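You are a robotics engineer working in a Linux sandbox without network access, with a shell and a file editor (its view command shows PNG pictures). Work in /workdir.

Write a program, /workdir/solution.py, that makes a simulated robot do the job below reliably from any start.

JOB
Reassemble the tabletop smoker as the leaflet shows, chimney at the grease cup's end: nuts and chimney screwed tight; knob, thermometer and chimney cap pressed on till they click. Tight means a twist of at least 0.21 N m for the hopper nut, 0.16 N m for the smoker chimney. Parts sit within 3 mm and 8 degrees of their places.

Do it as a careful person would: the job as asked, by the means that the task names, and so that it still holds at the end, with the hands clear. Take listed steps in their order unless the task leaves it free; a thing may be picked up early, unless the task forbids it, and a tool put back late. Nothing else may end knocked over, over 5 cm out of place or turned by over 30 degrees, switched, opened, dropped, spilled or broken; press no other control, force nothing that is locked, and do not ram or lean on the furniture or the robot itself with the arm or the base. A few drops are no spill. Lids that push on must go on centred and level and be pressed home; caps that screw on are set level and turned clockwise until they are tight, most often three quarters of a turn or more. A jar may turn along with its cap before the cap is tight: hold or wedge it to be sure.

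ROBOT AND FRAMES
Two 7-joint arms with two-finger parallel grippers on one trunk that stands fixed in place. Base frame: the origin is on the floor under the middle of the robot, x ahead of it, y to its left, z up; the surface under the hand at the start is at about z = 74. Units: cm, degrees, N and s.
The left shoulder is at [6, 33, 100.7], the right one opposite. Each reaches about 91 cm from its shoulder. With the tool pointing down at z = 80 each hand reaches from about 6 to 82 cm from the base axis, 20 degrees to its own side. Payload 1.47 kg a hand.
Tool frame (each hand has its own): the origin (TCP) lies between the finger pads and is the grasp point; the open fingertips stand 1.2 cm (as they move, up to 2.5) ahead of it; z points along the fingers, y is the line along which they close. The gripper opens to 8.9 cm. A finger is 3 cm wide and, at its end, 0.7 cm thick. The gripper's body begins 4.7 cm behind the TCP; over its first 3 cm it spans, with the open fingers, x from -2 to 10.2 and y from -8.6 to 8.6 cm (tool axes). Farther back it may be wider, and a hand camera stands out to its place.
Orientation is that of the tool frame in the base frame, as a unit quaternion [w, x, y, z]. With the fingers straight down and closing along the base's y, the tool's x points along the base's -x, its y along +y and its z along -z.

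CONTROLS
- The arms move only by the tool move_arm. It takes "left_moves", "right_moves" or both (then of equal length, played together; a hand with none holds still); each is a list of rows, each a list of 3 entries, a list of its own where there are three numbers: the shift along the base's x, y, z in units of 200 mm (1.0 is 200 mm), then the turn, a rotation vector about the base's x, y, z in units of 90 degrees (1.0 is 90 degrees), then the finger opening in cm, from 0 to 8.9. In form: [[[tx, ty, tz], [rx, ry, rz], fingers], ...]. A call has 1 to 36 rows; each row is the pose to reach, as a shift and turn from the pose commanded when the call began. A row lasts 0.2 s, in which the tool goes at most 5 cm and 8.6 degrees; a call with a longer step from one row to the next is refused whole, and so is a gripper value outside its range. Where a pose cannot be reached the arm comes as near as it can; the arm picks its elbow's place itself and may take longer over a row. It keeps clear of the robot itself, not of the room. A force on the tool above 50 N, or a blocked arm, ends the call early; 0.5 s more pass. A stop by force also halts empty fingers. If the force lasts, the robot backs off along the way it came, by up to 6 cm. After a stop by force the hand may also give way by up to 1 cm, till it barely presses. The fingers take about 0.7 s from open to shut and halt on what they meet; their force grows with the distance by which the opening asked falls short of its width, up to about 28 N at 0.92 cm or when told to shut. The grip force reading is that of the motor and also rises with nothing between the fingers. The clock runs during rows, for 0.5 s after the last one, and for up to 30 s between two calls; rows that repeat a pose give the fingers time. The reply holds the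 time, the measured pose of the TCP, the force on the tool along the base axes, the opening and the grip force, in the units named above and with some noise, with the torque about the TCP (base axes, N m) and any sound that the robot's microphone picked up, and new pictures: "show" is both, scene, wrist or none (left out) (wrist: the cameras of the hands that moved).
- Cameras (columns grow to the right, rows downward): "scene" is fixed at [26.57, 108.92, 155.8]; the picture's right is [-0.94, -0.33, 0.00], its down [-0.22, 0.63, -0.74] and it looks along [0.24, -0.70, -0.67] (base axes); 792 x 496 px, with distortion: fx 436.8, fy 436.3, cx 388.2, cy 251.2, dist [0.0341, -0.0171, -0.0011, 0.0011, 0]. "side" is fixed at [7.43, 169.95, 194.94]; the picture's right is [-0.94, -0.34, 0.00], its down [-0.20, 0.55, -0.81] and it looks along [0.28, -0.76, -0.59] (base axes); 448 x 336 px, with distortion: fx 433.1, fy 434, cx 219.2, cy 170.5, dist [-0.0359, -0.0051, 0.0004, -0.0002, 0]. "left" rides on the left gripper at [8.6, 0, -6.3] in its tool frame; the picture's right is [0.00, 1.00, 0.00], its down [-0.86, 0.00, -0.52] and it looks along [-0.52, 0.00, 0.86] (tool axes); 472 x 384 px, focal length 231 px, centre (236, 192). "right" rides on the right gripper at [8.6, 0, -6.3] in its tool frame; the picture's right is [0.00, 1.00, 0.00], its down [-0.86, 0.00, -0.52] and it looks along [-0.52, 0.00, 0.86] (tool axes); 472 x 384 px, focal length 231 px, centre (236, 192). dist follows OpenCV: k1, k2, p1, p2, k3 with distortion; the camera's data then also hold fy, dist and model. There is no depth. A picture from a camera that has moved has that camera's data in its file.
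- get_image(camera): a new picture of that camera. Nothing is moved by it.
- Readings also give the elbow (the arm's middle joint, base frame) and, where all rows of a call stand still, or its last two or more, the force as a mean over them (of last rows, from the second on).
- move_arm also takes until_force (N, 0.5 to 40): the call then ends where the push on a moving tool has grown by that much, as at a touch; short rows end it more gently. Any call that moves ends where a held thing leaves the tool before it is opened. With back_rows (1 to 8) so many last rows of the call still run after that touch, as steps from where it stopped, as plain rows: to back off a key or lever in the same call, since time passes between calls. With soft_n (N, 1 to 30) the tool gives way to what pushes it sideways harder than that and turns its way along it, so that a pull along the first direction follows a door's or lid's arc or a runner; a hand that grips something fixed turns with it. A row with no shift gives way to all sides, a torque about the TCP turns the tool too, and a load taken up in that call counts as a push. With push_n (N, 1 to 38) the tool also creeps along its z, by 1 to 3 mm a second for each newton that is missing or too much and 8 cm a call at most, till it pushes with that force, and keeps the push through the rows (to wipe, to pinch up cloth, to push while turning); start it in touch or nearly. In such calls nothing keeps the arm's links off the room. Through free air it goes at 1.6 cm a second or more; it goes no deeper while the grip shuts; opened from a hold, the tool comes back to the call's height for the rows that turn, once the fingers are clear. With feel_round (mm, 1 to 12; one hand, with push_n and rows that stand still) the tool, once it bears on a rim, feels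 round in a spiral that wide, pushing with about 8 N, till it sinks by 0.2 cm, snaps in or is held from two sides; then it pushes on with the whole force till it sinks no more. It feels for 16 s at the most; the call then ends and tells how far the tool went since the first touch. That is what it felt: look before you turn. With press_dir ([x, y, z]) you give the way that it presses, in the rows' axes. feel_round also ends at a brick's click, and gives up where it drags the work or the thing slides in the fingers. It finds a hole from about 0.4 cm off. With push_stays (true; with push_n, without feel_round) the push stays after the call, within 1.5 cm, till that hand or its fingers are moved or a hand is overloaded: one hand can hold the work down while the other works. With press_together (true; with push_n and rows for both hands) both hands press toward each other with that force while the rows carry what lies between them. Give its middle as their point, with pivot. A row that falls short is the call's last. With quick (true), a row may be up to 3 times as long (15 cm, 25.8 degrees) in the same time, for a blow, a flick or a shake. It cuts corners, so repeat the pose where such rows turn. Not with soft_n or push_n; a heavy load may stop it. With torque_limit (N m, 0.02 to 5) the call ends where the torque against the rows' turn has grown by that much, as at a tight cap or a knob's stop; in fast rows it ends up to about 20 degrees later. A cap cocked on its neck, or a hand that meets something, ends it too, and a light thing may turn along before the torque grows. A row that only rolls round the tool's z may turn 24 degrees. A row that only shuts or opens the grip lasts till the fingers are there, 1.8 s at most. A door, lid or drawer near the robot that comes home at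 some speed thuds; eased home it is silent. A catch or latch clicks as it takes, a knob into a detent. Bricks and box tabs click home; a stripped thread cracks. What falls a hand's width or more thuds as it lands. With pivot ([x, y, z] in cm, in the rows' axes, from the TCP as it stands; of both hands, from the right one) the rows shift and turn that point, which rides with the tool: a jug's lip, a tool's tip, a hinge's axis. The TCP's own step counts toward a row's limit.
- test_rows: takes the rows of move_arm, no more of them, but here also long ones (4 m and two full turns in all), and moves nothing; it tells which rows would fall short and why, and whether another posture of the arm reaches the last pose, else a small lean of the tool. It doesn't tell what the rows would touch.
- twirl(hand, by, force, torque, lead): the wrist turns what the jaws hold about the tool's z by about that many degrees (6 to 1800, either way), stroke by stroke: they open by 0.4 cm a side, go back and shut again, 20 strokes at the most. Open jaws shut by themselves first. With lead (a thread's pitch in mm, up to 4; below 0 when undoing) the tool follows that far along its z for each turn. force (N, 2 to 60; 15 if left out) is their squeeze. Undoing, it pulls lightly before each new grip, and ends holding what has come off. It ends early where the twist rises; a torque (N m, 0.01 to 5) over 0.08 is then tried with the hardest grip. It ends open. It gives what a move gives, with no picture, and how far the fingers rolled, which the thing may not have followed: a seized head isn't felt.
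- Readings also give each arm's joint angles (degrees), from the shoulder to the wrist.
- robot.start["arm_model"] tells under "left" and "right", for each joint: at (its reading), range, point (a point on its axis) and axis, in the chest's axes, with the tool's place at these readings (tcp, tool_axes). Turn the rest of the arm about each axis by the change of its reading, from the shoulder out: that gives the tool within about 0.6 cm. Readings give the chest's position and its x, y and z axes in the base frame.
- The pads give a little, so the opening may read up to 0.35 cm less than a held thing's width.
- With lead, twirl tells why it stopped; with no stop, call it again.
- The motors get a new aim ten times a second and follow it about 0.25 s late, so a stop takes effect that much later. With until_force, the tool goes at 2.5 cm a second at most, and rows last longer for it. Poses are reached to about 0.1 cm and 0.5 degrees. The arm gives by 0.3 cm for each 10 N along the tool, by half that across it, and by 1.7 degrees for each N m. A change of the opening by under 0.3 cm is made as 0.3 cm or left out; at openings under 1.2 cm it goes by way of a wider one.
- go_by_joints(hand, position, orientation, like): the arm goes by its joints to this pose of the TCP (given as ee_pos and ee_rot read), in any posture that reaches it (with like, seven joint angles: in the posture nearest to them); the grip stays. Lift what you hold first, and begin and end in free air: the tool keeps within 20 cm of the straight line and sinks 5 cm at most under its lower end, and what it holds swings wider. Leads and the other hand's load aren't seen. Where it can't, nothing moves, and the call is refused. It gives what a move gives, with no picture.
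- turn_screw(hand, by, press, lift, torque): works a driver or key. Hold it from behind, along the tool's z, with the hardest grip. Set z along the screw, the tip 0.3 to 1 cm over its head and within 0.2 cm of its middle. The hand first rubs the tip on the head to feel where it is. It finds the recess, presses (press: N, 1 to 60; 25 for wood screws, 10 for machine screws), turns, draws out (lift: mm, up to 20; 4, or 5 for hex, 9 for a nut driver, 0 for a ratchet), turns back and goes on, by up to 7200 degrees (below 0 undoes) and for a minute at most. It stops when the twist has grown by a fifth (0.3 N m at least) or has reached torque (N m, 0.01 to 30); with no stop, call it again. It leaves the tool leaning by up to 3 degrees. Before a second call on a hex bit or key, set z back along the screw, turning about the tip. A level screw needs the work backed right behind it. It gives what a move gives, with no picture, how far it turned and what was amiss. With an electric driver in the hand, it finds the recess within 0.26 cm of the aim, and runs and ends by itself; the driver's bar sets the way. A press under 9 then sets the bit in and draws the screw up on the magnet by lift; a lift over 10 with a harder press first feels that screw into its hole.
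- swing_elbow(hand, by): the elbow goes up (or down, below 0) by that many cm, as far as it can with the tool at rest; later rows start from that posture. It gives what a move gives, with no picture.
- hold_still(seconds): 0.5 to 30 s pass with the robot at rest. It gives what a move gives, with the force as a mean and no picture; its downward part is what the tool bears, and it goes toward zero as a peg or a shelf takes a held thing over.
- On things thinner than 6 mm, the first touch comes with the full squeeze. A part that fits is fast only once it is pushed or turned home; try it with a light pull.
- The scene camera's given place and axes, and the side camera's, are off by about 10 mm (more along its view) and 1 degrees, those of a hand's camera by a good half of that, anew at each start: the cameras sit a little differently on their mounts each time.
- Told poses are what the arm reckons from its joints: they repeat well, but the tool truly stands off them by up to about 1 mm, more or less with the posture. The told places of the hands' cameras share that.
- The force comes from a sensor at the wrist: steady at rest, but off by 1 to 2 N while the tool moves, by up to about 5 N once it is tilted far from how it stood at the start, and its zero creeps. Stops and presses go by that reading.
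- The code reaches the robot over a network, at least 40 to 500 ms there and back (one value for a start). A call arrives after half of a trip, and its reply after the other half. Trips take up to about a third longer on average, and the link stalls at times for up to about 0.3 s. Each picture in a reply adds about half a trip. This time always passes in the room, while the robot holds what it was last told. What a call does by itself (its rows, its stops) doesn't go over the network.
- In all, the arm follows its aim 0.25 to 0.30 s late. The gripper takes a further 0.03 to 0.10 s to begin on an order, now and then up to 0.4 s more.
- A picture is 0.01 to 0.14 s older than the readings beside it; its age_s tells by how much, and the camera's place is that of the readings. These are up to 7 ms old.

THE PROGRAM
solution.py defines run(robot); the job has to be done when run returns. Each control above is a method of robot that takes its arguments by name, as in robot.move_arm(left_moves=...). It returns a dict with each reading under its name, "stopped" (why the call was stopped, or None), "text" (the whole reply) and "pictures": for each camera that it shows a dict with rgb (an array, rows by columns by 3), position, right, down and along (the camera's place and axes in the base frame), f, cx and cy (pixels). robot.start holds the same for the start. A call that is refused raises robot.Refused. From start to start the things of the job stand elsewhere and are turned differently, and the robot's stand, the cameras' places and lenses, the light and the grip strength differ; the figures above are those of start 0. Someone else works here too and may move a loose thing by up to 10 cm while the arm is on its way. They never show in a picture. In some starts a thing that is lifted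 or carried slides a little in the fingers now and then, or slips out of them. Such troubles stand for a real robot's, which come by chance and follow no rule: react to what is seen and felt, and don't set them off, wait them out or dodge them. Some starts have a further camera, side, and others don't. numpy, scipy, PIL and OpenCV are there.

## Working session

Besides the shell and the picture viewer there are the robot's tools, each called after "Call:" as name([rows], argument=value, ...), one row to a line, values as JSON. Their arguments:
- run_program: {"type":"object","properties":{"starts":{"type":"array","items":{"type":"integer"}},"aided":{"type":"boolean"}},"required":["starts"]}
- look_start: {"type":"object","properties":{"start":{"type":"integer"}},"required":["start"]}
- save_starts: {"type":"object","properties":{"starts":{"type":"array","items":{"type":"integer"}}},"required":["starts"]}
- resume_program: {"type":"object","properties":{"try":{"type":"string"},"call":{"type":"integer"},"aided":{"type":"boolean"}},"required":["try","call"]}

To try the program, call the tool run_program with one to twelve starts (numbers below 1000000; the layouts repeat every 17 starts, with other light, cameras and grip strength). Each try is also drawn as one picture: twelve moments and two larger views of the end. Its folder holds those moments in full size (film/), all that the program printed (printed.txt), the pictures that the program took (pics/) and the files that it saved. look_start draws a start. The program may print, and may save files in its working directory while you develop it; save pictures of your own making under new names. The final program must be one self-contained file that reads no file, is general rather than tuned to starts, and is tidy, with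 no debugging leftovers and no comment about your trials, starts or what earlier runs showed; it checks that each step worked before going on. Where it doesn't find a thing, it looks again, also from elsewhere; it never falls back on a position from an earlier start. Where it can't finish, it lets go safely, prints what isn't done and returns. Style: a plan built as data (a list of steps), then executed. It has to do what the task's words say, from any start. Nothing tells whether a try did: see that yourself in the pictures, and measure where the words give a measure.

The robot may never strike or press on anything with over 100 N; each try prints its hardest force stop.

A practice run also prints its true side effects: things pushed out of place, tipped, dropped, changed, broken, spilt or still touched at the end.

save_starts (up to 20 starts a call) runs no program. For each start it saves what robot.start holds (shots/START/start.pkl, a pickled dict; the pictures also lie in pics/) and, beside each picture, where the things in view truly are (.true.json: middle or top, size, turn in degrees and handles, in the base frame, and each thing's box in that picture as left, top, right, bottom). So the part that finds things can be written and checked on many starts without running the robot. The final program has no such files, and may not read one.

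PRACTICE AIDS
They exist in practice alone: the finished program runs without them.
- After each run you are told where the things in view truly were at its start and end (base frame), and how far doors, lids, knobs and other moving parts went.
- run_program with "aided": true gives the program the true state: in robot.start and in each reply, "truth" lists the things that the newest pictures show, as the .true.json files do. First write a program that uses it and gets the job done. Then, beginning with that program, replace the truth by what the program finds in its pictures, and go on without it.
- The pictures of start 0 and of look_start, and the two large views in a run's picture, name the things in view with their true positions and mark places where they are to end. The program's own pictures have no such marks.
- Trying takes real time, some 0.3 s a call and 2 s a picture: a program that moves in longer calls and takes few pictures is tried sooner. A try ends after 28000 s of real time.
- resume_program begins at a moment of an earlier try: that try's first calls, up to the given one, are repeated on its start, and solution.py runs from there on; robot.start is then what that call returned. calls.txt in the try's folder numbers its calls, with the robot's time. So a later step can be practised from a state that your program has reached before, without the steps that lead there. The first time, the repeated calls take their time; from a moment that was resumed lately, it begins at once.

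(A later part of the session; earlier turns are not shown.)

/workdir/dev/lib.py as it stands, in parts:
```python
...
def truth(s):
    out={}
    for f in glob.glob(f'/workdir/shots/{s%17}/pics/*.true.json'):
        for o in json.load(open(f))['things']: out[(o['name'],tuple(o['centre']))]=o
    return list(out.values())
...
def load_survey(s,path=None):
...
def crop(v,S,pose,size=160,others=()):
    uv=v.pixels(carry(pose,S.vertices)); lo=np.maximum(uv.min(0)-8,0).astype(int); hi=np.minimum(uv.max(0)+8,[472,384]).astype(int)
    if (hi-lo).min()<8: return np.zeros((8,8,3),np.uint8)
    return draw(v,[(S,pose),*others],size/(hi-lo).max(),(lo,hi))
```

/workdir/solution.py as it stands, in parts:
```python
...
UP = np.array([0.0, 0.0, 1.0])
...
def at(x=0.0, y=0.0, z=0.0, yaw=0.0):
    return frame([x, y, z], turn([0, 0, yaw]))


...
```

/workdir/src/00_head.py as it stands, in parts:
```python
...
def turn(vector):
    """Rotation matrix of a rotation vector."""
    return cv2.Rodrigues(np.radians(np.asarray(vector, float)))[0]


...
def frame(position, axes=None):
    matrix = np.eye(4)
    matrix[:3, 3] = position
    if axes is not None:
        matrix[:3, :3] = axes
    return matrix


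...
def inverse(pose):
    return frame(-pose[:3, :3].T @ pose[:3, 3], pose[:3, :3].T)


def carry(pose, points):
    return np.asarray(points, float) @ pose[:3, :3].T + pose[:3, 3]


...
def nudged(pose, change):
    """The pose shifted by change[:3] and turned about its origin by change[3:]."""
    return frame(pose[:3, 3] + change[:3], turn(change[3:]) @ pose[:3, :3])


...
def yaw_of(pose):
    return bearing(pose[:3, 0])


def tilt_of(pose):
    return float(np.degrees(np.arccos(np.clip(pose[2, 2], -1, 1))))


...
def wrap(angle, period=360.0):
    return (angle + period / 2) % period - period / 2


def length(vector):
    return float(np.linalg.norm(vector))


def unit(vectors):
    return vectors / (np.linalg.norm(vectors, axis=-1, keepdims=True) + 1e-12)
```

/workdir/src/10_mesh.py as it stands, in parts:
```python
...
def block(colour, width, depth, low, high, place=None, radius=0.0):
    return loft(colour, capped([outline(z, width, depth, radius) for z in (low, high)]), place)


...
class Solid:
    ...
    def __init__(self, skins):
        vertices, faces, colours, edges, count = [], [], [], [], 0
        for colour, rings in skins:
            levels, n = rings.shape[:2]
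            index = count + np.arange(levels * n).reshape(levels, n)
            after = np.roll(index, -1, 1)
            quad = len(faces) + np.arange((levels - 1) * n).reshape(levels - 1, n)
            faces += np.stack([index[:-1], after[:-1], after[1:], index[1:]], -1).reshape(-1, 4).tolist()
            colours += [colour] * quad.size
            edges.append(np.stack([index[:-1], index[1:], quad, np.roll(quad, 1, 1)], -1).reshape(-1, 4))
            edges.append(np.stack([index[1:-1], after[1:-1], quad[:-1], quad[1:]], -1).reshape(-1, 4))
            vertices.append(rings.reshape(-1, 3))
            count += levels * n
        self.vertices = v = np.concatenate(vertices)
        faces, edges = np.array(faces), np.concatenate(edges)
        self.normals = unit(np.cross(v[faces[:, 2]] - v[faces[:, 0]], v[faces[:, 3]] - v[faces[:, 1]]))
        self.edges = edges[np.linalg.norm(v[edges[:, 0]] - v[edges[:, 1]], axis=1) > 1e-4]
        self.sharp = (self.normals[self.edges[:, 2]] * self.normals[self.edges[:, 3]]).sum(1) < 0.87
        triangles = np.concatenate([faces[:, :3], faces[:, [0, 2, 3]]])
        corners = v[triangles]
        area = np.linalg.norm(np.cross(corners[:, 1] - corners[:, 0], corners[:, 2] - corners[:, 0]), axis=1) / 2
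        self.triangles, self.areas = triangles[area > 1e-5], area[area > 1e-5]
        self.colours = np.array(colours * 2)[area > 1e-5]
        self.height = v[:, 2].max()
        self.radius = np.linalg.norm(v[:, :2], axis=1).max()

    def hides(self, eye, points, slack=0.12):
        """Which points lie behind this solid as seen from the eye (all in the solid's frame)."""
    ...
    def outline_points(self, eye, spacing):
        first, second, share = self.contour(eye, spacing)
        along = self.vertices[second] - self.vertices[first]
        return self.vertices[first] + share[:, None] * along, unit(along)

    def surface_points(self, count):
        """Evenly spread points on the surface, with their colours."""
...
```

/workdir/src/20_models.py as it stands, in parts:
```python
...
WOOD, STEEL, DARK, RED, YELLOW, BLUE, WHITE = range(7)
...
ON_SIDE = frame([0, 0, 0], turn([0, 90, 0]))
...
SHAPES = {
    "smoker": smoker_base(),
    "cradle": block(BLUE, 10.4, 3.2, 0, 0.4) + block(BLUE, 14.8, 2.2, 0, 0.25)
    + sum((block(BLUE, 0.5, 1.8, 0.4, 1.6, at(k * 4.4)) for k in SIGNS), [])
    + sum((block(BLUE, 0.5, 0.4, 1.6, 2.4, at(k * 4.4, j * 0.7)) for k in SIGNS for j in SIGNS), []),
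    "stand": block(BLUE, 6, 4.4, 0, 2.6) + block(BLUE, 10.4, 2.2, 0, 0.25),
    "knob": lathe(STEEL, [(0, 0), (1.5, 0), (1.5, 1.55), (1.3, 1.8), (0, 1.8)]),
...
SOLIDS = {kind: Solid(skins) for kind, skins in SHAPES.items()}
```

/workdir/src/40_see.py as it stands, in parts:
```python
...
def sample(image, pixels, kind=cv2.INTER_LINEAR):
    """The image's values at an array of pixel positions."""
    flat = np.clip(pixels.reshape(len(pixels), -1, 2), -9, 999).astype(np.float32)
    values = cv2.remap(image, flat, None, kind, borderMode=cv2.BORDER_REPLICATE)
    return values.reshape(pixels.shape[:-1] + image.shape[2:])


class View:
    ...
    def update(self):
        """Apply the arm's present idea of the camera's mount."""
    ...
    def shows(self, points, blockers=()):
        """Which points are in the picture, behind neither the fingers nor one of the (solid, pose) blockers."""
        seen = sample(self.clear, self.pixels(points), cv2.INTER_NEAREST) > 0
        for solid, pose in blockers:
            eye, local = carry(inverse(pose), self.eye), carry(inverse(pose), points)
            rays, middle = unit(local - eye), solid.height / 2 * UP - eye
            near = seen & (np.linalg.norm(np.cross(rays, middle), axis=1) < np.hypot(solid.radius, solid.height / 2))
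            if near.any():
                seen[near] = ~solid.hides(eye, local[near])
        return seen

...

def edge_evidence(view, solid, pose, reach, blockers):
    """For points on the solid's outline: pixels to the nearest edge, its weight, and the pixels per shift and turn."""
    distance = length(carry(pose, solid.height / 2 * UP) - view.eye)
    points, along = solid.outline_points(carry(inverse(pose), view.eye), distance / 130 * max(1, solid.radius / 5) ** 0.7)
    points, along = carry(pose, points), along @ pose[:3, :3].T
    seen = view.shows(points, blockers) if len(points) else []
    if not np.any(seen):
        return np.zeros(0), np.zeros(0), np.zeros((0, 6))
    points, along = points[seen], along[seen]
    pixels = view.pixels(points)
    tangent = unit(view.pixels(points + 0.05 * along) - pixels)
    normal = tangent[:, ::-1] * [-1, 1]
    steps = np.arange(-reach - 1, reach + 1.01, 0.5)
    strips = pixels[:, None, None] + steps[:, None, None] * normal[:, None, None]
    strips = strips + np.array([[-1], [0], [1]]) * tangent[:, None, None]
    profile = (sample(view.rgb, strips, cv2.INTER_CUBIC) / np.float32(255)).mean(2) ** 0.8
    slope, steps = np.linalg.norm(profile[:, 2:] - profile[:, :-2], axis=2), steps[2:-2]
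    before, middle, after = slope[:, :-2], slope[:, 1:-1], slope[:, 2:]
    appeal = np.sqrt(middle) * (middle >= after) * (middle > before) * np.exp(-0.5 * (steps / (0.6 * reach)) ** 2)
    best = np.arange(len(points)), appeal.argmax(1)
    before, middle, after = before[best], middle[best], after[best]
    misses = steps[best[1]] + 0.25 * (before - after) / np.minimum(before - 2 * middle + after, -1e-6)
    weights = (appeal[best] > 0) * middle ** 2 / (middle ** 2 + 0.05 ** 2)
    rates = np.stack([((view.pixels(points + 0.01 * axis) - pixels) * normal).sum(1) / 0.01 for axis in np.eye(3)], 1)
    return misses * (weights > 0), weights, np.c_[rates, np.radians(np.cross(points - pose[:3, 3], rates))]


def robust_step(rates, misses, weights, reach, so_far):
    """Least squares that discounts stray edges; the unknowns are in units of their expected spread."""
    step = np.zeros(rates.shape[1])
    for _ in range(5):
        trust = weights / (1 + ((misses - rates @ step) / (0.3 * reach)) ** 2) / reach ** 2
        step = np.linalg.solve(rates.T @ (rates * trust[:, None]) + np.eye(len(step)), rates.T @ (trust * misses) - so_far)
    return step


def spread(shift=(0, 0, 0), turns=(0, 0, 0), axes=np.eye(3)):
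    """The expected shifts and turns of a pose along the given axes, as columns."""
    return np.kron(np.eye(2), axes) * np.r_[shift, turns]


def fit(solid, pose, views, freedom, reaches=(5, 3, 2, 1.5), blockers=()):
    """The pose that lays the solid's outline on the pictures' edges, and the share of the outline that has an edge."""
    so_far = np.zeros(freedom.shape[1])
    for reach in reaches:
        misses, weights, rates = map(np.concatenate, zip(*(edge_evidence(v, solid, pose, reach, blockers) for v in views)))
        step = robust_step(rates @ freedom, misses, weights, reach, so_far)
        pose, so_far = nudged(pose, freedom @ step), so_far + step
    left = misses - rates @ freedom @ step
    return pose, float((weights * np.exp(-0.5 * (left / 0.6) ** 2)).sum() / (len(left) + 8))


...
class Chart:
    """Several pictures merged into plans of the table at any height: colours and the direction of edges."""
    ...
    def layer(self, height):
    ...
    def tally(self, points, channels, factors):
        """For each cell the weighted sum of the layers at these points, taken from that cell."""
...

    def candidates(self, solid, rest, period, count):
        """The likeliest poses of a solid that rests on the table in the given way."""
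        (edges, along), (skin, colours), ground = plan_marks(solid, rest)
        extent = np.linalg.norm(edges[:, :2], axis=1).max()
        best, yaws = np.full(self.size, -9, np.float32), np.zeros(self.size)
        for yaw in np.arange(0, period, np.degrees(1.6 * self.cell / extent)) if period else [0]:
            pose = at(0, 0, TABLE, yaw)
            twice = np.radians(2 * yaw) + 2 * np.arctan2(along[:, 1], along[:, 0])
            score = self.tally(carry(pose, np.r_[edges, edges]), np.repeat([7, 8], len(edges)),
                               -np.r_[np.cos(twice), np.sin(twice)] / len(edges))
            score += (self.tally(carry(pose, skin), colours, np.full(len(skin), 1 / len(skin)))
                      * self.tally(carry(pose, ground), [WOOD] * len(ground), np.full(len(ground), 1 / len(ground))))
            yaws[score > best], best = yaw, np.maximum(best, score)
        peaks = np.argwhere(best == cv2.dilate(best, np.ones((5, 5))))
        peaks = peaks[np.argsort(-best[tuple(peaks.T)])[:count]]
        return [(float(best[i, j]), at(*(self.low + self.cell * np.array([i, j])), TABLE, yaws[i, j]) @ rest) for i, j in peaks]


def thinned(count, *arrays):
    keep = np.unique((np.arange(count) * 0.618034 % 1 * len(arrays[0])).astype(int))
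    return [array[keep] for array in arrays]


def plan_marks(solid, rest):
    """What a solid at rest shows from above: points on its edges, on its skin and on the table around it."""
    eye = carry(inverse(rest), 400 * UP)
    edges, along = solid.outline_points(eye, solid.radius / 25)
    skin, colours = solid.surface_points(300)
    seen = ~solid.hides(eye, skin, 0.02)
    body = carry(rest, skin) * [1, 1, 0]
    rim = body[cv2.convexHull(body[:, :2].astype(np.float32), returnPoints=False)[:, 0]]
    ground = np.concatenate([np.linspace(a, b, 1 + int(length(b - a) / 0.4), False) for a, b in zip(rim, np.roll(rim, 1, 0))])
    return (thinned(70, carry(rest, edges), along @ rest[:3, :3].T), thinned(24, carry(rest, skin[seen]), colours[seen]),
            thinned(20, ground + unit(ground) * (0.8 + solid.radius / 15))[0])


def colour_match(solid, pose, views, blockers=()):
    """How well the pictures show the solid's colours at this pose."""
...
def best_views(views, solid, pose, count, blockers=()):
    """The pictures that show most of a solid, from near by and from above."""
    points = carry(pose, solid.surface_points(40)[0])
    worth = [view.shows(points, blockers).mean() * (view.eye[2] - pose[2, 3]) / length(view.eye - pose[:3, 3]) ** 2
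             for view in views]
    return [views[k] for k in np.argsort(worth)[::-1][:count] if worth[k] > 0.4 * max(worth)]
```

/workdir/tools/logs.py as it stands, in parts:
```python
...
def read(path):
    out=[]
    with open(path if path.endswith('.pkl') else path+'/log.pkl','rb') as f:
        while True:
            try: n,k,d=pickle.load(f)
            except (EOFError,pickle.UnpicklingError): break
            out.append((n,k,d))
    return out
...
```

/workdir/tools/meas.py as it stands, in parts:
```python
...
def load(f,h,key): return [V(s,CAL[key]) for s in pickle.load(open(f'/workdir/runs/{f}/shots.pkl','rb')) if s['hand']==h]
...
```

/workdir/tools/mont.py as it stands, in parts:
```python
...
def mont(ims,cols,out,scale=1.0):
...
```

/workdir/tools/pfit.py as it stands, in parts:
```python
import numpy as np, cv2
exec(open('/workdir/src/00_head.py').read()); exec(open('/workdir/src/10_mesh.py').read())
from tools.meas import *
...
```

View /workdir/v/a.png

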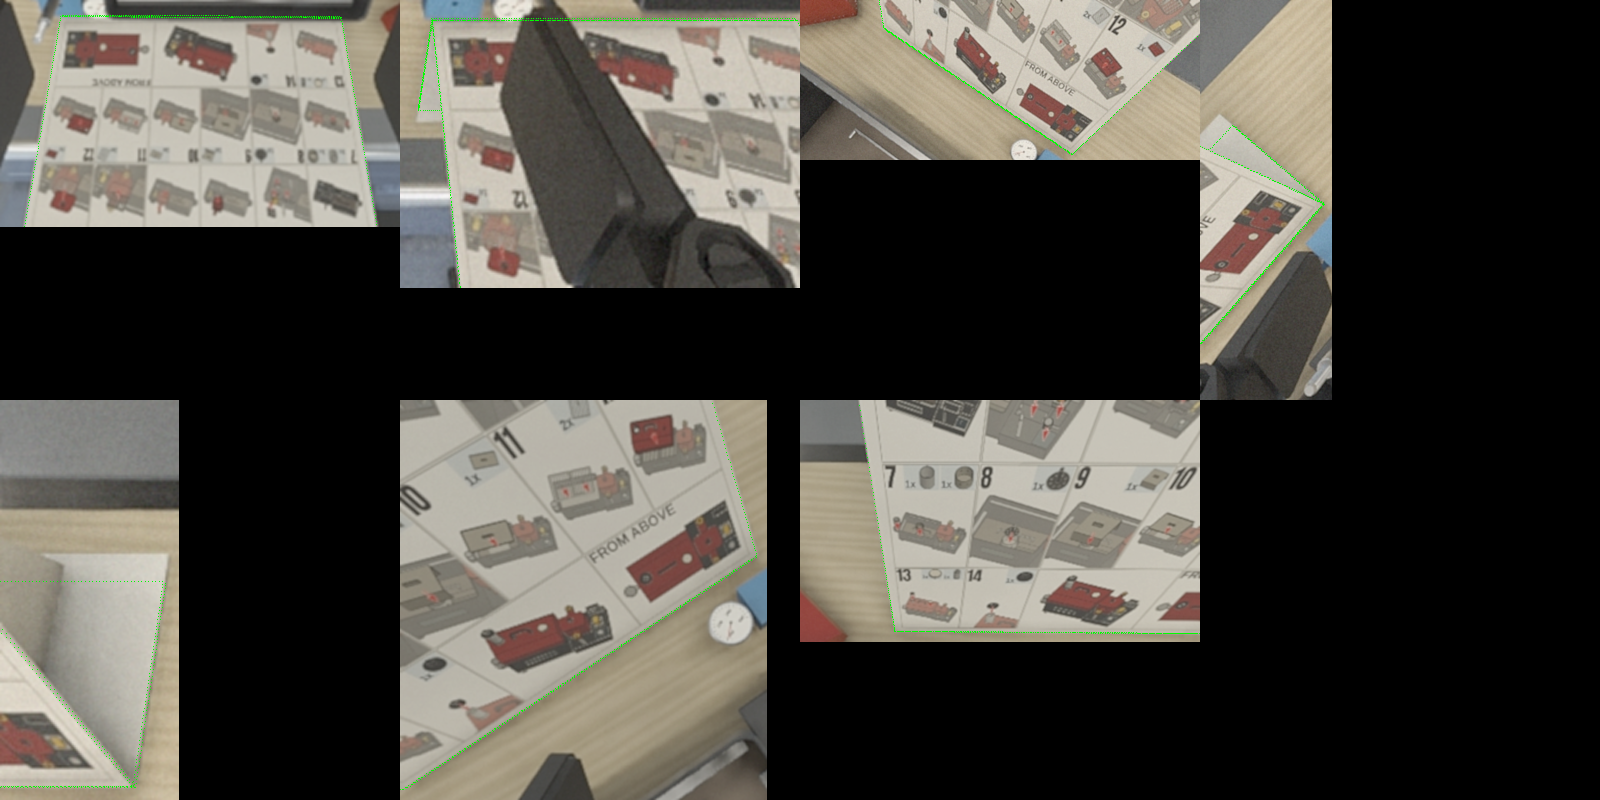

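```bash
cd /workdir && python - <<'E'
s=open('src/20_models.py').read()
s=s.replace('''    "stand": block''','''    "leaflet": block(STEEL, 18.5, 42, 0, 0.3) + block(STEEL, 35, 42, -0.2, 0, frame([-9.25, 0, 0.3], turn([0, -60, 0])) @ at(17.5)),
    "stand": block''')
s+='''

def lying(height, centre):
    """A part on its side, with the point `centre` of its axis this high over the origin."""
    return at(z=height) @ ON_SIDE @ at(z=-centre)


# How each thing may rest on the table, and after how many degrees of yaw it looks the same (0: always).
UPRIGHT = np.eye(4)
RESTS = {kind: [(UPRIGHT, 180)] for kind in SHAPES}
RESTS.update({kind: [(UPRIGHT, 0)] for kind in ("knob", "nut", "cup", "pot", "plate", "thermometer", "cap")})
RESTS.update({kind: [(UPRIGHT, 360)] for kind in ("smoker", "leaflet", "hood")})
RESTS["chimney"] = [(UPRIGHT, 0), (lying(1.8, 3.25), 360)]
RESTS["auger"] = [(frame([0, 0, 1.55], turn([roll, 0, 0])), 180) for roll in (0, 120, 240)]
'''
open('src/20_models.py','w').write(s)
s=open('src/40_see.py').read()
s=s.replace('''    def candidates(self, solid, rest, period, count):
        """The likeliest poses of a solid that rests on the table in the given way."""''','''    def inside(self, polygon):
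        """Which cells lie in a polygon."""
        corners = np.round((np.asarray(polygon)[:, :2] - self.low) / self.cell)[:, ::-1].astype(np.int32)
        return cv2.fillPoly(np.zeros(self.size, np.uint8), [corners], 1) > 0

    def candidates(self, solid, rest, period, count, free):
        """The likeliest poses, in free cells, of a solid that rests on the table in the given way."""''')
s=s.replace('''            score += (self.tally(carry(pose, skin), colours, np.full(len(skin), 1 / len(skin)))
                      * self.tally(carry(pose, ground), [WOOD] * len(ground), np.full(len(ground), 1 / len(ground))))
''','''            score += 0.25
            score *= 0.1 + self.tally(carry(pose, skin), colours, np.full(len(skin), 1 / len(skin)))
            score *= 0.4 + self.tally(carry(pose, ground), [WOOD] * len(ground), np.full(len(ground), 1 / len(ground)))
''')
s=s.replace("peaks = np.argwhere(best == cv2.dilate(best, np.ones((5, 5))))","peaks = np.argwhere(free & (best == cv2.dilate(best, np.ones((5, 5)))))")
s=s.replace('''    body = carry(rest, skin) * [1, 1, 0]
    rim = body[cv2.convexHull(body[:, :2].astype(np.float32), returnPoints=False)[:, 0]]
''','''    rim = footprint(solid, rest) @ np.eye(2, 3)
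''')
s=s.replace('''def plan_marks(''','''def footprint(solid, pose):
    return cv2.convexHull(carry(pose, solid.vertices)[:, :2].astype(np.float32))[:, 0]


def plan_marks(''')
open('src/40_see.py','w').write(s)
E
cat > src/50_scene.py <<'E'


# ---------------------------------------------------------------- what lies where

WORKSPACE = (10, -85), (125, 95)
SEARCH_ORDER = (["smoker", "leaflet", "hood"],
                ["pan", "grate", "grate", "hopper", "cover", "guard", "baffle", "cradle", "stand"],
                ["nut", "nut", "motor", "fan", "knob", "cup", "pot", "plate", "cap", "thermometer"],
                ["chimney", "auger"])


class Thing:
    def __init__(self, kind, pose):
        self.kind, self.solid, self.pose = kind, SOLIDS[kind], pose
        self.fitted = self.held = False

    @property
    def middle(self):
        return carry(self.pose, self.solid.middle)

    def covers(self, point):
        return cv2.pointPolygonTest(footprint(self.solid, self.pose), tuple(map(float, point[:2])), False) > 0


def resting_freedom(kind, pose, shift=0.5):
    """How a thing that rests on the table may differ from a pose; the auger may lean on its cradle."""
    if kind == "auger":
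        level = turn([0, 0, yaw_of(pose)])
        return np.c_[spread([shift] * 3, (0, 8, 5), level), spread(turns=(60, 0, 0), axes=pose[:3, :3])]
    return spread((shift, shift, 0), (0, 0, 8 * shift))


class Scene:
    def __init__(self):
        self.things, self.table, self.level = [], None, TABLE

    def all(self, kind):
        return [thing for thing in self.things if thing.kind == kind]

    def blockers(self, *but):
        return [(thing.solid, thing.pose) for thing in self.things if thing not in but]

    def find_table(self, views):
        chart = Chart(views, *WORKSPACE, 0.5)
        wood = cv2.morphologyEx((chart.layer(TABLE)[WOOD] > 90).astype(np.uint8), cv2.MORPH_OPEN, np.ones((5, 5)))
        _, labels, sizes, _ = cv2.connectedComponentsWithStats(wood)
        cells = np.argwhere((sizes[:, cv2.CC_STAT_AREA] > 150)[labels] & (wood > 0))
        self.table = cv2.convexHull((chart.low + chart.cell * cells).astype(np.float32))[:, 0]

    def judge(self, kind, pose, views, but=None):
        """Fit a thing near a pose; gives how convincing that is, and the pose."""
        solid, blockers = SOLIDS[kind], self.blockers(but)
        views = best_views(views, solid, pose, 3, blockers)
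        if not views:
            return 0.0, pose
        reaches = (8, 5, 3, 2, 1.5) if solid.radius > 12 else (5, 3, 2, 1.5)
        pose, edges = fit(solid, pose, views, resting_freedom(kind, pose), reaches, blockers)
        return edges * (0.3 + 0.7 * colour_match(solid, pose, views, blockers)), pose

    def search(self, kinds, views, low, high, but=None):
        """Look for things of these kinds where no other thing is; gives the best explanation, thing by thing."""
        charts, guesses = {}, []
        for kind in sorted(set(kinds)):
            solid = SOLIDS[kind]
            cell = 0.3 if solid.radius < 5.5 else 0.5 if solid.radius < 12 else 0.9
            chart = charts.setdefault(cell, Chart(views, low, high, cell))
            free = chart.inside(self.table)
            for thing in self.things:
                if thing is not but and not (thing.kind == "cradle" and kind == "auger"):
                    free &= ~chart.inside(footprint(thing.solid, thing.pose))
            found = sorted((c for rest in RESTS[kind] for c in chart.candidates(solid, *rest, 5, free)), key=lambda c: -c[0])
            guesses += [(*self.judge(kind, pose, views, but), kind) for score, pose in found[:6] if score > 0.4 * found[0][0]]
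        wanted, result = list(kinds), []
        for score, pose, kind in sorted(guesses, key=lambda guess: -guess[0]):
            thing = Thing(kind, pose)
            if kind in wanted and score > 0.15 and not any(t.covers(thing.middle) or thing.covers(t.middle) for t in result):
                thing.score = score
                thing.rival = max([0] + [s for s, p, k in guesses if k == kind and length(p[:3, 3] - pose[:3, 3]) > 2 and s < score])
                wanted.remove(kind)
                result.append(thing)
        return result

    def survey(self, views):
        """Find every thing that is still missing; gives the kinds that were not found."""
        self.find_table(views)
        missing = []
        for kinds in SEARCH_ORDER:
            wanted = [kind for k, kind in enumerate(kinds) if kinds[:k].count(kind) >= len(self.all(kind))]
            found = self.search(wanted, views, self.table.min(0) - 6, self.table.max(0) + 6)
            self.things += found
            missing += [kind for kind in set(wanted) if len(self.all(kind)) < kinds.count(kind)]
        return missing

    def adjust(self, views, arms):
        """Refine the cameras' mounts, the table's height and the poses of all things together."""
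        things = [thing for thing in self.things if thing.kind not in ("leaflet", "auger", "cradle", "stand")]
        so_far = np.zeros(13 + 3 * len(things))
        for reach in (3, 2, 1.5, 1.2):
            rows = []
            for view in views:
                first = 6 * arms.index(view.arm)
                for k, thing in enumerate(things):
                    misses, weights, rates = edge_evidence(view, thing.solid, thing.pose, reach, self.blockers(thing))
                    whole = np.zeros((len(misses), len(so_far)), np.float32)
                    whole[:, first:first + 6] = camera_rates(view, thing.pose, rates)
                    whole[:, 12] = rates[:, 2]
                    whole[:, 13 + 3 * k:16 + 3 * k] = rates[:, [0, 1, 5]]
                    rows.append((whole, misses, weights))
            step = robust_step(*map(np.concatenate, zip(*rows)), reach, so_far)
            so_far += step
            for k, arm in enumerate(arms):
                arm.mount = arm.mount @ nudged(np.eye(4), step[6 * k:6 * k + 6])
            for thing, (x, y, yaw) in zip(things, step[13:].reshape(-1, 3)):
                thing.pose = nudged(thing.pose, np.array([x, y, step[12], 0, 0, yaw]))
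            self.level += step[12]
            for view in views:
                view.update()
E
cat >> src/40_see.py <<'E'


def camera_rates(view, pose, rates):
    """From the pixels per shift and turn of a solid: those per shift and turn of the camera, in its own axes."""
    turning = rates[:, 3:] + np.radians(np.cross(pose[:3, 3] - view.eye, rates[:, :3]))
    return -np.c_[rates[:, :3] @ view.pose[:3, :3], turning @ view.pose[:3, :3]]
E
python - <<'E'
s=open('/workdir/src/10_mesh.py').read()
s=s.replace('''        self.height = v[:, 2].max()
        self.radius = np.linalg.norm(v[:, :2], axis=1).max()
''','''        self.middle = (v.min(0) + v.max(0)) / 2
        self.radius = np.linalg.norm(v[:, :2], axis=1).max()
        self.bound = np.linalg.norm(v - self.middle, axis=1).max()
''')
open('/workdir/src/10_mesh.py','w').write(s)
s=open('/workdir/src/40_see.py').read()
s=s.replace('''            eye, local = carry(inverse(pose), self.eye), carry(inverse(pose), points)
            rays, middle = unit(local - eye), solid.height / 2 * UP - eye
            near = seen & (np.linalg.norm(np.cross(rays, middle), axis=1) < np.hypot(solid.radius, solid.height / 2))
            if near.any():
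                seen[near] = ~solid.hides(eye, local[near])
''','''            middle = carry(pose, solid.middle) - self.eye
            near = seen & (middle @ middle - (rays @ middle) ** 2 < solid.bound ** 2)
            if near.any():
                back = inverse(pose)
                seen[near] = ~solid.hides(carry(back, self.eye), carry(back, points[near]))
''').replace('''        for solid, pose in blockers:
            middle''','''        rays = unit(points - self.eye)
        for solid, pose in blockers if seen.any() else ():
            middle''')
s=s.replace('''    distance = length(carry(pose, solid.height / 2 * UP) - view.eye)
''','''    nothing = np.zeros(0), np.zeros(0), np.zeros((0, 6))
    if not view.shows(carry(pose, solid.vertices)).any():
        return nothing
    distance = length(carry(pose, solid.middle) - view.eye)
''').replace('''        return np.zeros(0), np.zeros(0), np.zeros((0, 6))
''','''        return nothing
''')
open('/workdir/src/40_see.py','w').write(s)
E
cat > dev/det.py <<'E'
from dev.lib import *
import sys
def do(s,path=None):
    t=time.time(); arms,views=load_survey(s,path); sc=Scene(); miss=sc.survey(views); t1=time.time(); m0=[a.mount.copy() for a in arms.values()]
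    sc.adjust(views,list(arms.values()))
    errs=[]
    for o in truth(s):
        k=KIND[o['name']]; ts=sc.all(k)
        if not ts: continue
        th=min(ts,key=lambda t:length(t.middle[:2]-o['centre'][:2])); e=th.middle[:2]-o['centre'][:2]; per=RESTS[k][0][1]
        ey=wrap(yaw_of(th.pose)-o['yaw'],180) if per else 0
        errs.append((k,e,ey))
    good=np.array([e for k,e,y in errs if length(e)<.25])
    sm=sc.all('smoker')[0].pose
    print(s,'%.0f+%.0fs'%(t1-t,time.time()-t1),miss or '','lvl %.2f'%sc.level,'bias',good.mean(0).round(2),'sd',good.std(0).round(2),'BAD',[(k,e.round(1).tolist(),round(y)) for k,e,y in errs if length(e)>.25 or abs(y)>2],
      'weak',[(t.kind,round(t.score,2),round(t.rival,2)) for t in sc.things if t.score<.3 or (t.rival>.75*t.score and t.kind not in('nut','grate'))])
    if '-v' in sys.argv: print('    smoker',sm[:2,3].round(2),round(yaw_of(sm),2),' '.join('%s %s%s'%(k,(sc.all(k)[0].middle[:2]-sm[:2,3]).round(1),'L' if tilt_of(sc.all(k)[0].pose)>40 else '') for k in('thermometer','chimney','cap','leaflet','stand') if sc.all(k)))
    pickle.dump(([(t.kind,t.pose) for t in sc.things],sc.table,sc.level,{h:a.mount for h,a in arms.items()}),open(f'/workdir/dev/scene{s}.pkl','wb'))
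    return sc,arms,views
if __name__=='__main__':
    for s in [int(a) for a in sys.argv[1:] if a[0]!='-']: do(s)
E
export OMP_NUM_THREADS=1 OPENBLAS_NUM_THREADS=1; python -c "
from dev.lib import *
for s in range(1,17): load_survey(s)"; (python -m dev.det -v 1 2 3 4 5 6 7 8 > /tmp/a.txt 2>&1 & python -m dev.det -v 9 10 11 12 13 14 15 16 > /tmp/b.txt 2>&1; wait); cat /tmp/a.txt /tmp/b.txt
```

```text
1 19+2s ['leaflet', 'fan'] lvl 73.96 bias [ 0.01 -0.01] sd [0.04 0.03] BAD [] weak [('chimney', 0.22, 0.22)]
    smoker [55.03 13.98] -90.02 thermometer [ 19.6 -10.6] chimney [-15.8  51.5]L cap [-5.3 54.8] stand [ 18.4 -23. ]
2 18+3s  lvl 73.93 bias [0.06 0.07] sd [0.04 0.05] BAD [('pan', [33.5, -31.9], -9), ('hood', [-2.0, -0.4], 1)] weak [('leaflet', 0.19, 0.16), ('pan', 0.28, 0.26), ('chimney', 0.27, 0.25)]
    smoker [65.06 19.03] -90.03 thermometer [16.  -0.4] chimney [-18.1  42.9]L cap [-5.7 55.3] leaflet [ 0.5 31. ] stand [ 18.5 -22.9]
3 19+2s  lvl 74.00 bias [-0.02 -0.02] sd [0.05 0.08] BAD [('auger', [-0.5, 0.2], 0), ('baffle', [31.5, -28.6], 5), ('pan', [36.0, -63.8], -1), ('hood', [-2.6, -0.9], 0)] weak [('leaflet', 0.25, 0.21), ('pan', 0.24, 0.24), ('baffle', 0.22, 0.2)]
    smoker [65.06  8.93] -90.01 thermometer [17.8 -1.7] chimney [-18.8  42.5]L cap [-20.3  56.4] leaflet [-1.2 34. ] stand [ 18.4 -23. ]
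4 19+3s ['chimney'] lvl 73.97 bias [0.1  0.04] sd [0.04 0.05] BAD [('pan', [37.9, -32.2], 2)] weak [('pan', 0.29, 0.26)]
    smoker [55.07 14.04] -89.97 thermometer [18.1 -7.3] cap [ 6.7 37.3] leaflet [-7.5 32.3] stand [ 18.5 -23. ]
5 19+2s ['fan'] lvl 73.92 bias [0.05 0.03] sd [0.05 0.05] BAD [] weak [('chimney', 0.2, 0.17)]
    smoker [50.03 19.01] -90.0 thermometer [ 17.8 -17.4] chimney [-24.3 -11.6]L cap [-18.5  53.7] leaflet [32.4 -4.2] stand [ 18.5 -23. ]
6 18+3s ['pot'] lvl 73.95 bias [-0.06  0.02] sd [0.04 0.04] BAD [('auger', [-0.4, 0.1], -2), ('fan', [-0.2, 0.2], 0), ('baffle', [48.1, -21.9], 3), ('grate', [-0.6, -0.4], 1)] weak [('baffle', 0.16, 0.14), ('cup', 0.49, 0.41), ('chimney', 0.18, 0.15)]
    smoker [54.94  8.99] -90.04 thermometer [20.4 -7. ] chimney [26.4 -1.8]L cap [-12.3  55.8] leaflet [-20.5  30.2] stand [ 18.4 -23. ]
7 18+2s ['guard', 'cradle', 'grate'] lvl 73.86 bias [-0.03  0.03] sd [0.05 0.07] BAD [('auger', [-0.0, 0.5], 0), ('fan', [-0.1, 0.1], -2), ('grate', [-6.2, 19.4], -78)] weak [('fan', 0.35, 0.32), ('auger', 0.5, 0.39), ('chimney', 0.29, 0.23)]
    smoker [55.05 13.96] -90.08 thermometer [20.8  3.5] chimney [27.5  9.8]L cap [-21.7  52.7] leaflet [ 15.  -68.5] stand [ 18.4 -23.1]
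8 19+3s ['leaflet'] lvl 74.03 bias [ 0.07 -0.02] sd [0.03 0.05] BAD [('auger', [0.3, -0.1], 0)] weak [('smoker', 0.3, 0.15), ('plate', 0.58, 0.45), ('chimney', 0.36, 0.31)]
    smoker [60.26 14.  ] -87.53 thermometer [14.9  0.3] chimney [-18.4  42.9]L cap [-23.6  55. ] stand [ 18.3 -23.1]
9 19+3s  lvl 73.96 bias [-0.03  0.01] sd [0.04 0.05] BAD [('fan', [-0.1, -0.0], -4)] weak [('leaflet', 0.26, 0.16), ('chimney', 0.22, 0.19)]
    smoker [54.89 14.02] -89.84 thermometer [17.2 -6. ] chimney [-17.7  43.7]L cap [-0.  54.3] leaflet [32.5 -5.9] stand [ 18.5 -23. ]
10 18+3s ['stand'] lvl 73.99 bias [-0.04 -0.04] sd [0.04 0.04] BAD [('fan', [-0.1, -0.0], 3)] weak [('leaflet', 0.18, 0.15)]
    smoker [54.98 18.97] -89.99 thermometer [18.4  1.4] chimney [-18.3  55.5]L cap [-27.   45.3] leaflet [ 27.5 -14.4]
11 19+2s ['guard', 'auger'] lvl 74.04 bias [-0.06 -0.01] sd [0.05 0.05] BAD [('cover', [43.1, 36.0], -4), ('grate', [0.7, 4.6], 2)] weak [('leaflet', 0.25, 0.16), ('grate', 0.18, 0.16), ('cover', 0.16, 0.14)]
    smoker [59.94  9.  ] -90.01 thermometer [17.9 -4.4] chimney [-20.9  41.7]L cap [-1.6 54.6] leaflet [  6.6 -67.9] stand [ 18.4 -23. ]
12 17+2s ['hood', 'pan'] lvl 73.90 bias [-0.04  0.07] sd [0.06 0.03] BAD [('auger', [0.0, 0.5], 0), ('fan', [-0.1, 0.1], -3), ('baffle', [36.1, -46.5], 88), ('grate', [0.5, 0.1], 0)] weak [('smoker', 0.25, 0.12), ('leaflet', 0.18, 0.16), ('stand', 0.27, 0.13), ('baffle', 0.25, 0.24)]
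    smoker [69.67 19.2 ] -92.03 thermometer [ 16.6 -27.8] chimney [-25.9  24.2]L cap [-23.6  36. ] leaflet [-6.4 38.2] stand [ 18.6 -23.3]
13 20+2s ['leaflet'] lvl 73.89 bias [-0.08  0.03] sd [0.04 0.07] BAD [('auger', [0.3, -0.0], -1)] weak [('chimney', 0.3, 0.26)]
    smoker [49.94 18.99] -89.97 thermometer [15.3  0.1] chimney [24.8 10.6]L cap [-19.6  49.6] stand [ 18.5 -23. ]
14 18+2s ['leaflet', 'fan'] lvl 73.98 bias [0.03 0.11] sd [0.06 0.04] BAD [('grate', [0.6, 0.4], 0)] weak [('plate', 0.55, 0.41), ('chimney', 0.27, 0.25)]
    smoker [50.04  9.12] -89.93 thermometer [ 16.6 -11.5] chimney [-3.  52.9]L cap [-25.3  50.8] stand [ 18.5 -23. ]
15 19+2s ['grate'] lvl 74.00 bias [-0.07 -0.14] sd [0.07 0.05] BAD [('auger', [-0.2, -0.2], 0), ('grate', [-3.6, 18.3], -11)] weak [('hood', 0.25, 0.11), ('leaflet', 0.17, 0.15), ('plate', 0.47, 0.38), ('chimney', 0.22, 0.22)]
    smoker [54.93  8.85] -90.13 thermometer [ 16.5 -12.9] chimney [-26.1  43.9]L cap [-12.3  52. ] leaflet [  1.3 -67.7] stand [ 18.4 -23. ]
16 18+2s  lvl 73.97 bias [0.02 0.05] sd [0.05 0.05] BAD [('auger', [-7.1, -36.7], 72), ('guard', [0.2, -0.4], 0), ('pan', [37.6, -35.6], 2), ('grate', [-0.4, -0.1], 0)] weak [('leaflet', 0.24, 0.14), ('pan', 0.26, 0.25), ('auger', 0.18, 0.15)]
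    smoker [65.04  4.02] -90.0 thermometer [18.9 -9.1] chimney [-22.2  54. ]L cap [-4.7 54.8] leaflet [-3.3 30.2] stand [ 18.3 -23. ]
```

```bash
cd /workdir && python - <<'E'
s=open('src/40_see.py').read()
a=s.index('def edge_evidence('); b=s.index('def robust_step(')
s=s[:a]+'''def edge_profiles(view, solid, pose, reach, blockers):
    """For points on the solid's outline: the contrast across it in half pixels, and the pixels per shift and turn."""
    steps = np.arange(-reach - 1, reach + 1.01, 0.5)
    nothing = np.zeros((0, len(steps) - 2)), np.zeros((0, 6))
    if not view.shows(carry(pose, solid.probes)).any():
        return nothing
    spacing = length(carry(pose, solid.middle) - view.eye) / 130 * max(1, solid.radius / 5) ** 0.7
    points, along = solid.outline_points(carry(inverse(pose), view.eye), spacing)
    points, along = carry(pose, points), along @ pose[:3, :3].T
    seen = view.shows(points, blockers) if len(points) else []
    if not np.any(seen):
        return nothing
    points, along = points[seen], along[seen]
    pixels = view.pixels(points)
    tangent = unit(view.pixels(points + 0.05 * along) - pixels)
    normal = tangent[:, ::-1] * [-1, 1]
    strips = pixels[:, None, None] + steps[:, None, None] * normal[:, None, None]
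    strips = strips + np.array([[-1], [0], [1]]) * tangent[:, None, None]
    profile = (sample(view.rgb, strips, cv2.INTER_CUBIC) / np.float32(255)).mean(2) ** 0.8
    rates = np.stack([((view.pixels(points + 0.01 * axis) - pixels) * normal).sum(1) / 0.01 for axis in np.eye(3)], 1)
    return (np.linalg.norm(profile[:, 2:] - profile[:, :-2], axis=2),
            np.c_[rates, np.radians(np.cross(points - pose[:3, 3], rates))])


def edge_evidence(view, solid, pose, reach, blockers):
    """For points on the solid's outline: pixels to the nearest edge, its weight, and the pixels per shift and turn."""
    contrast, rates = edge_profiles(view, solid, pose, reach, blockers)
    before, middle, after = contrast[:, :-2], contrast[:, 1:-1], contrast[:, 2:]
    steps = np.arange(middle.shape[1]) / 2 - reach + 0.5
    appeal = np.sqrt(middle) * (middle >= after) * (middle > before) * np.exp(-0.5 * (steps / (0.6 * reach)) ** 2)
    best = np.arange(len(rates)), appeal.argmax(1)
    before, middle, after = before[best], middle[best], after[best]
    misses = steps[best[1]] + 0.25 * (before - after) / np.minimum(before - 2 * middle + after, -1e-6)
    weights = (appeal[best] > 0) * middle ** 2 / (middle ** 2 + 0.05 ** 2)
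    return misses * (weights > 0), weights, rates


def lock_on(solid, pose, views, freedom, blockers, reach):
    """Of many trial steps, in units of the expected spread, the one that puts the outline on the most contrast."""
    contrast, rates = map(np.concatenate, zip(*(edge_profiles(v, solid, pose, reach, blockers) for v in views)))
    best = np.zeros(freedom.shape[1])
    if len(rates) < 10:
        return best
    contrast, rates = thinned(350, contrast / (contrast + 0.1), (2 * rates @ freedom).astype(np.float32))
    contrast[:, [0, -1]] = contrast.mean()
    starts = np.arange(len(rates)) * contrast.shape[1]
    dice = np.random.default_rng(0).standard_normal((1500, len(best))).astype(np.float32)

    def worth(trials):
        places = np.clip(trials.astype(np.float32) @ rates.T + (2 * reach + 1.5), 0, contrast.shape[1] - 1)
        return contrast.ravel()[places.astype(np.int32) + starts].mean(1) - 0.003 * (trials ** 2).sum(1)

    trials = dice
    for width in (0.3, 0.1):
        leaders = trials[np.argsort(worth(trials))[-8:]]
        trials = np.r_[leaders, (leaders + width * dice[:400].reshape(50, 8, -1)).reshape(400, -1)]
    return trials[worth(trials).argmax()].astype(float)


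'''+s[b:]
a=s.index('def fit('); b=s.index('    for reach in reaches:')
s=s[:a]+'''def fit(solid, pose, views, freedom, blockers=(), search=14):
    """The pose that lays the solid's outline on the pictures' edges, and the share of the outline that has an edge."""
    so_far = lock_on(solid, pose, views, freedom, blockers, search) if search else np.zeros(freedom.shape[1])
    pose = nudged(pose, freedom @ so_far)
'''+s[b:].replace('for reach in reaches:','for reach in (3, 2, 1.5):')
s=s.replace('''    return (thinned(70, carry(rest, edges), along @ rest[:3, :3].T), thinned(24, carry(rest, skin[seen]), colours[seen]),
''','''    low, seen = edges[:, 2] < 15, seen & (skin[:, 2] < 15)
    return (thinned(70, carry(rest, edges[low]), along[low] @ rest[:3, :3].T), thinned(24, carry(rest, skin[seen]), colours[seen]),
''')
s=s.replace("points = carry(pose, solid.surface_points(40)[0])","points = carry(pose, solid.probes)")
open('src/40_see.py','w').write(s)
s=open('src/10_mesh.py').read()
s=s.replace('''        self.bound = np.linalg.norm(v - self.middle, axis=1).max()
''','''        self.bound = np.linalg.norm(v - self.middle, axis=1).max()
        self.probes = self.surface_points(60)[0]
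''')
open('src/10_mesh.py','w').write(s)
s=open('src/50_scene.py').read()
s=s.replace('''        reaches = (8, 5, 3, 2, 1.5) if solid.radius > 12 else (5, 3, 2, 1.5)
        pose, edges = fit(solid, pose, views, resting_freedom(kind, pose), reaches, blockers)
''','''        pose, edges = fit(solid, pose, views, resting_freedom(kind, pose), blockers)
''')
s=s.replace('''(["smoker", "leaflet", "hood"],
                ["pan", "grate", "grate", "hopper", "cover", "guard", "baffle", "cradle", "stand"],''','''(["smoker", "hood"],
                ["leaflet", "pan", "grate", "grate", "hopper", "cover", "guard", "baffle", "cradle", "stand"],''')
s=s.replace('''def resting_freedom(kind, pose, shift=0.5):
    """How a thing that rests on the table may differ from a pose; the auger may lean on its cradle."""
    if kind == "auger":
        level = turn([0, 0, yaw_of(pose)])
        return np.c_[spread([shift] * 3, (0, 8, 5), level), spread(turns=(60, 0, 0), axes=pose[:3, :3])]
    return spread((shift, shift, 0), (0, 0, 8 * shift))
''','''def resting_freedom(kind, pose, scale=1.0):
    """How a thing that rests on the table may differ from a pose; the auger may lean on its cradle."""
    radius = SOLIDS[kind].radius
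    shift = scale * min(0.2 + radius / 25, 0.7)
    if kind == "auger":
        return np.c_[spread([shift] * 3, (0, 6 * scale, 4 * scale), turn([0, 0, yaw_of(pose)])),
                     spread(turns=(35 * scale, 0, 0), axes=pose[:3, :3])]
    return spread((shift, shift, 0), (0, 0, min(np.degrees(shift / radius), 6)))
''')
open('src/50_scene.py','w').write(s)
s=open('src/40_see.py').read()
s=s.replace('''    return np.kron(np.eye(2), axes) * np.r_[shift, turns]
''','''    sizes = np.r_[shift, turns]
    return (np.kron(np.eye(2), axes) * sizes)[:, sizes > 0]
''')
open('src/40_see.py','w').write(s)
E
cat > dev/both.sh <<'E'
export OMP_NUM_THREADS=1 OPENBLAS_NUM_THREADS=1
(python -m $@ 1 2 3 4 5 6 7 8 > /tmp/a.txt 2>&1 & python -m $@ 9 10 11 12 13 14 15 16 > /tmp/b.txt 2>&1; wait); cat /tmp/a.txt /tmp/b.txt
E
sh dev/both.sh dev.det -v
```

```text
1 17+2s  lvl 74.03 bias [-0.02 -0.01] sd [0.08 0.05] BAD [('fan', [50.8, -8.6], 48)] weak [('fan', 0.22, 0.17), ('chimney', 0.29, 0.21)]
    smoker [55.02 13.95] -90.1 thermometer [ 19.6 -10.5] chimney [-14.   50.3]L cap [-5.3 54.8] leaflet [33.9 -8.2] stand [ 18.4 -23. ]
2 12+2s  lvl 73.95 bias [0.02 0.07] sd [0.06 0.06] BAD [('grate', [0.1, 0.3], 0)] weak [('leaflet', 0.49, 0.47)]
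    smoker [65.07 19.  ] -90.19 thermometer [16.1 -0.4] chimney [-18.4  42.6]L cap [-5.6 55.3] leaflet [32.7 -4. ] stand [ 18.4 -22.9]
3 10+1s ['leaflet'] lvl 73.98 bias [ 0.   -0.01] sd [0.07 0.1 ] BAD [('hood', [-2.7, -1.1], 1)] weak [('hood', 0.28, 0.07), ('cup', 0.38, 0.3)]
    smoker [65.08  8.95] -90.06 thermometer [17.9 -1.7] chimney [-18.9  42.4]L cap [-20.4  56.3] stand [ 18.3 -23. ]
4 10+2s  lvl 74.02 bias [0.08 0.04] sd [0.06 0.05] BAD [] weak [('auger', 0.53, 0.41)]
    smoker [55.06 14.04] -90.07 thermometer [18.2 -7.4] chimney [-24.1  46.5]L cap [ 6.7 37.3] leaflet [32.7 -4. ] stand [ 18.5 -23.1]
5 11+2s ['fan'] lvl 74.04 bias [0.06 0.02] sd [0.05 0.07] BAD [] weak [('leaflet', 0.59, 0.51), ('cup', 0.37, 0.29), ('chimney', 0.19, 0.17)]
    smoker [50.02 19.  ] -90.03 thermometer [ 17.8 -17.5] chimney [-24.2 -11.6]L cap [-18.5  53.6] leaflet [32.3 -3.5] stand [ 18.5 -23. ]
6 11+2s  lvl 74.04 bias [-0.07  0.  ] sd [0.05 0.04] BAD [('auger', [-0.4, 0.2], -1)] weak [('leaflet', 0.48, 0.39), ('cup', 0.36, 0.27)]
    smoker [54.87  9.  ] -90.0 thermometer [20.5 -7.1] chimney [-21.5  47.9]L cap [-12.2  55.7] leaflet [34.8 -5.9] stand [ 18.5 -23. ]
7 11+2s ['cradle'] lvl 73.94 bias [-0.04 -0.02] sd [0.06 0.07] BAD [('fan', [33.9, -93.2], 20)] weak [('fan', 0.23, 0.16)]
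    smoker [55.05 13.95] -90.14 thermometer [20.7  3.5] chimney [-17.6  40.3]L cap [-21.7  52.7] leaflet [35.1 -8.8] stand [ 18.4 -23.1]
8 10+2s  lvl 74.10 bias [ 0.04 -0.02] sd [0.06 0.06] BAD [('auger', [0.4, -0.1], 0)] weak [('leaflet', 0.54, 0.53)]
    smoker [60.06 13.96] -90.09 thermometer [15.2  0.3] chimney [-18.3  43. ]L cap [-23.4  55. ] leaflet [32.3 -7.4] stand [ 18.5 -23.1]
9 17+2s  lvl 73.95 bias [-0.04 -0.  ] sd [0.06 0.06] BAD [('fan', [-0.0, -0.0], -2)] weak [('chimney', 0.25, 0.17)]
    smoker [54.94 14.01] -90.02 thermometer [17.2 -6.1] chimney [-17.8  43.9]L cap [-0.2 54.3] leaflet [32.8 -5.8] stand [ 18.4 -23. ]
10 12+2s  lvl 74.04 bias [-0.05 -0.05] sd [0.06 0.05] BAD [] weak []
    smoker [54.95 18.97] -90.03 thermometer [18.4  1.4] chimney [-18.2  55.6]L cap [-26.9  45.2] leaflet [ 34.  -15.2] stand [ 18.5 -23.1]
11 11+1s ['leaflet'] lvl 74.09 bias [-0.06 -0.02] sd [0.06 0.07] BAD [('auger', [54.9, -7.3], 26)] weak [('auger', 0.21, 0.19)]
    smoker [59.92  8.99] -90.03 thermometer [17.9 -4.4] chimney [-20.8  41.7]L cap [-1.6 54.6] stand [ 18.4 -23. ]
12 10+2s ['leaflet'] lvl 73.94 bias [-0.05  0.03] sd [0.07 0.06] BAD [('pan', [-0.3, 0.1], 1), ('hood', [-0.3, 0.2], 0)] weak [('stand', 0.27, 0.13), ('thermometer', 0.3, 0.15), ('chimney', 0.39, 0.3)]
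    smoker [69.91 19.08] -90.0 thermometer [ 16.2 -27.6] chimney [-26.2  24.4]L cap [-23.9  36.1] stand [ 18.4 -22.8]
13 11+2s  lvl 73.94 bias [-0.05  0.04] sd [0.09 0.08] BAD [('grate', [-0.2, -0.1], 0)] weak [('chimney', 0.26, 0.26)]
    smoker [49.93 18.99] -90.01 thermometer [15.3  0.1] chimney [-27.1  50.7]L cap [-19.5  49.6] leaflet [33.6 -7.7] stand [ 18.4 -23. ]
14 11+2s ['fan'] lvl 74.01 bias [-0.    0.09] sd [0.08 0.04] BAD [('auger', [-0.2, 0.2], 0), ('knob', [0.1, 0.2], 0)] weak [('plate', 0.54, 0.41), ('chimney', 0.26, 0.16)]
    smoker [50.01  9.11] -89.94 thermometer [ 16.7 -11.5] chimney [-3.1 52.8]L cap [-25.2  50.8] leaflet [31.5 -2.1] stand [ 18.5 -23. ]
15 11+2s  lvl 74.10 bias [-0.1  -0.13] sd [0.07 0.08] BAD [('auger', [-0.2, -0.3], -1), ('pan', [0.0, -0.3], 0), ('grate', [-0.2, -0.1], 0)] weak [('leaflet', 0.36, 0.33), ('cradle', 0.29, 0.14), ('chimney', 0.26, 0.13)]
    smoker [54.93  8.83] -90.15 thermometer [ 16.5 -12.9] chimney [-26.1  43.9]L cap [-12.3  52. ] leaflet [33.4 -6.6] stand [ 18.3 -23.1]
16 10+1s ['leaflet'] lvl 74.04 bias [0.02 0.04] sd [0.06 0.06] BAD [('auger', [-7.2, -36.5], 71)] weak [('chimney', 0.41, 0.37), ('auger', 0.15, 0.15)]
    smoker [65.06  4.03] -90.1 thermometer [18.9 -9.1] chimney [-22.2  54.1]L cap [-4.7 54.8] stand [ 18.3 -23. ]
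```

```bash
cd /workdir && cat > dev/t.py <<'E'
from dev.lib import *
ims=[]
def scene(s):
    arms,views=load_survey(s); th,tb,lv,M=pickle.load(open(f'dev/scene{s}.pkl','rb')); sc=Scene(); sc.things=[Thing(*t) for t in th]; sc.table=tb
    for h in arms: arms[h].mount=M[h]
    for v in views: v.update()
    return sc,arms,views
for s,k in [(1,'fan'),(5,'fan'),(7,'fan'),(14,'fan'),(11,'auger'),(16,'auger'),(3,'hood'),(1,'chimney'),(9,'chimney'),(13,'chimney'),(14,'chimney'),(15,'chimney'),(16,'chimney'),(12,'chimney'),(5,'chimney')]:
    sc,arms,views=scene(s)
    o=[o for o in truth(s) if KIND[o['name']]==k]
    if o: o=o[0]; pose=at(*o['centre'][:2],74 if k!='auger' else o['centre'][2],o['yaw'])
    else: pose=sc.all(k)[0].pose
    if (s,k)==(5,'chimney'): pose=at(22.7,61,74)
    me=sc.all(k)[0] if sc.all(k) else None
    sco,p=sc.judge(k,pose,views,me); vs=best_views(views,SOLIDS[k],p,3,sc.blockers(me))
    print(s,k,round(sco,2),round(colour_match(SOLIDS[k],p,vs),2),(p[:3,3]-pose[:3,3]).round(1))
    r=[crop(v,SOLIDS[k],p,200) for v in vs]; ims+=r+[np.zeros((8,8,3),np.uint8)]*(3-len(r))
mont(ims,9,'v/a.png')
E
python -m dev.t
```

```text
1 fan 0.49 0.78 [ 0. -0.  0.]
5 fan 0.39 0.74 [0. 0. 0.]
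7 fan 0.44 0.81 [-0.  0.  0.]
14 fan 0.48 0.74 [0.1 0.2 0. ]
11 auger 0.49 0.79 [-0.1 -0.5  0. ]
16 auger 0.54 0.74 [ 0.   0.4 -0.1]
3 hood 0.44 0.89 [-0.   0.1  0. ]
1 chimney 0.3 0.77 [-0. -0.  0.]
9 chimney 0.46 0.81 [ 0.2 -0.8  0. ]
13 chimney 0.25 0.79 [0.1 0.1 0. ]
14 chimney 0.27 0.77 [-0.  -0.1  0. ]
15 chimney 0.29 0.75 [0.2 0.  0. ]
16 chimney 0.4 0.78 [-0.  0.  0.]
12 chimney 0.43 0.8 [0. 0. 0.]
5 chimney 0.14 0.72 [0.3 0.1 0. ]
```

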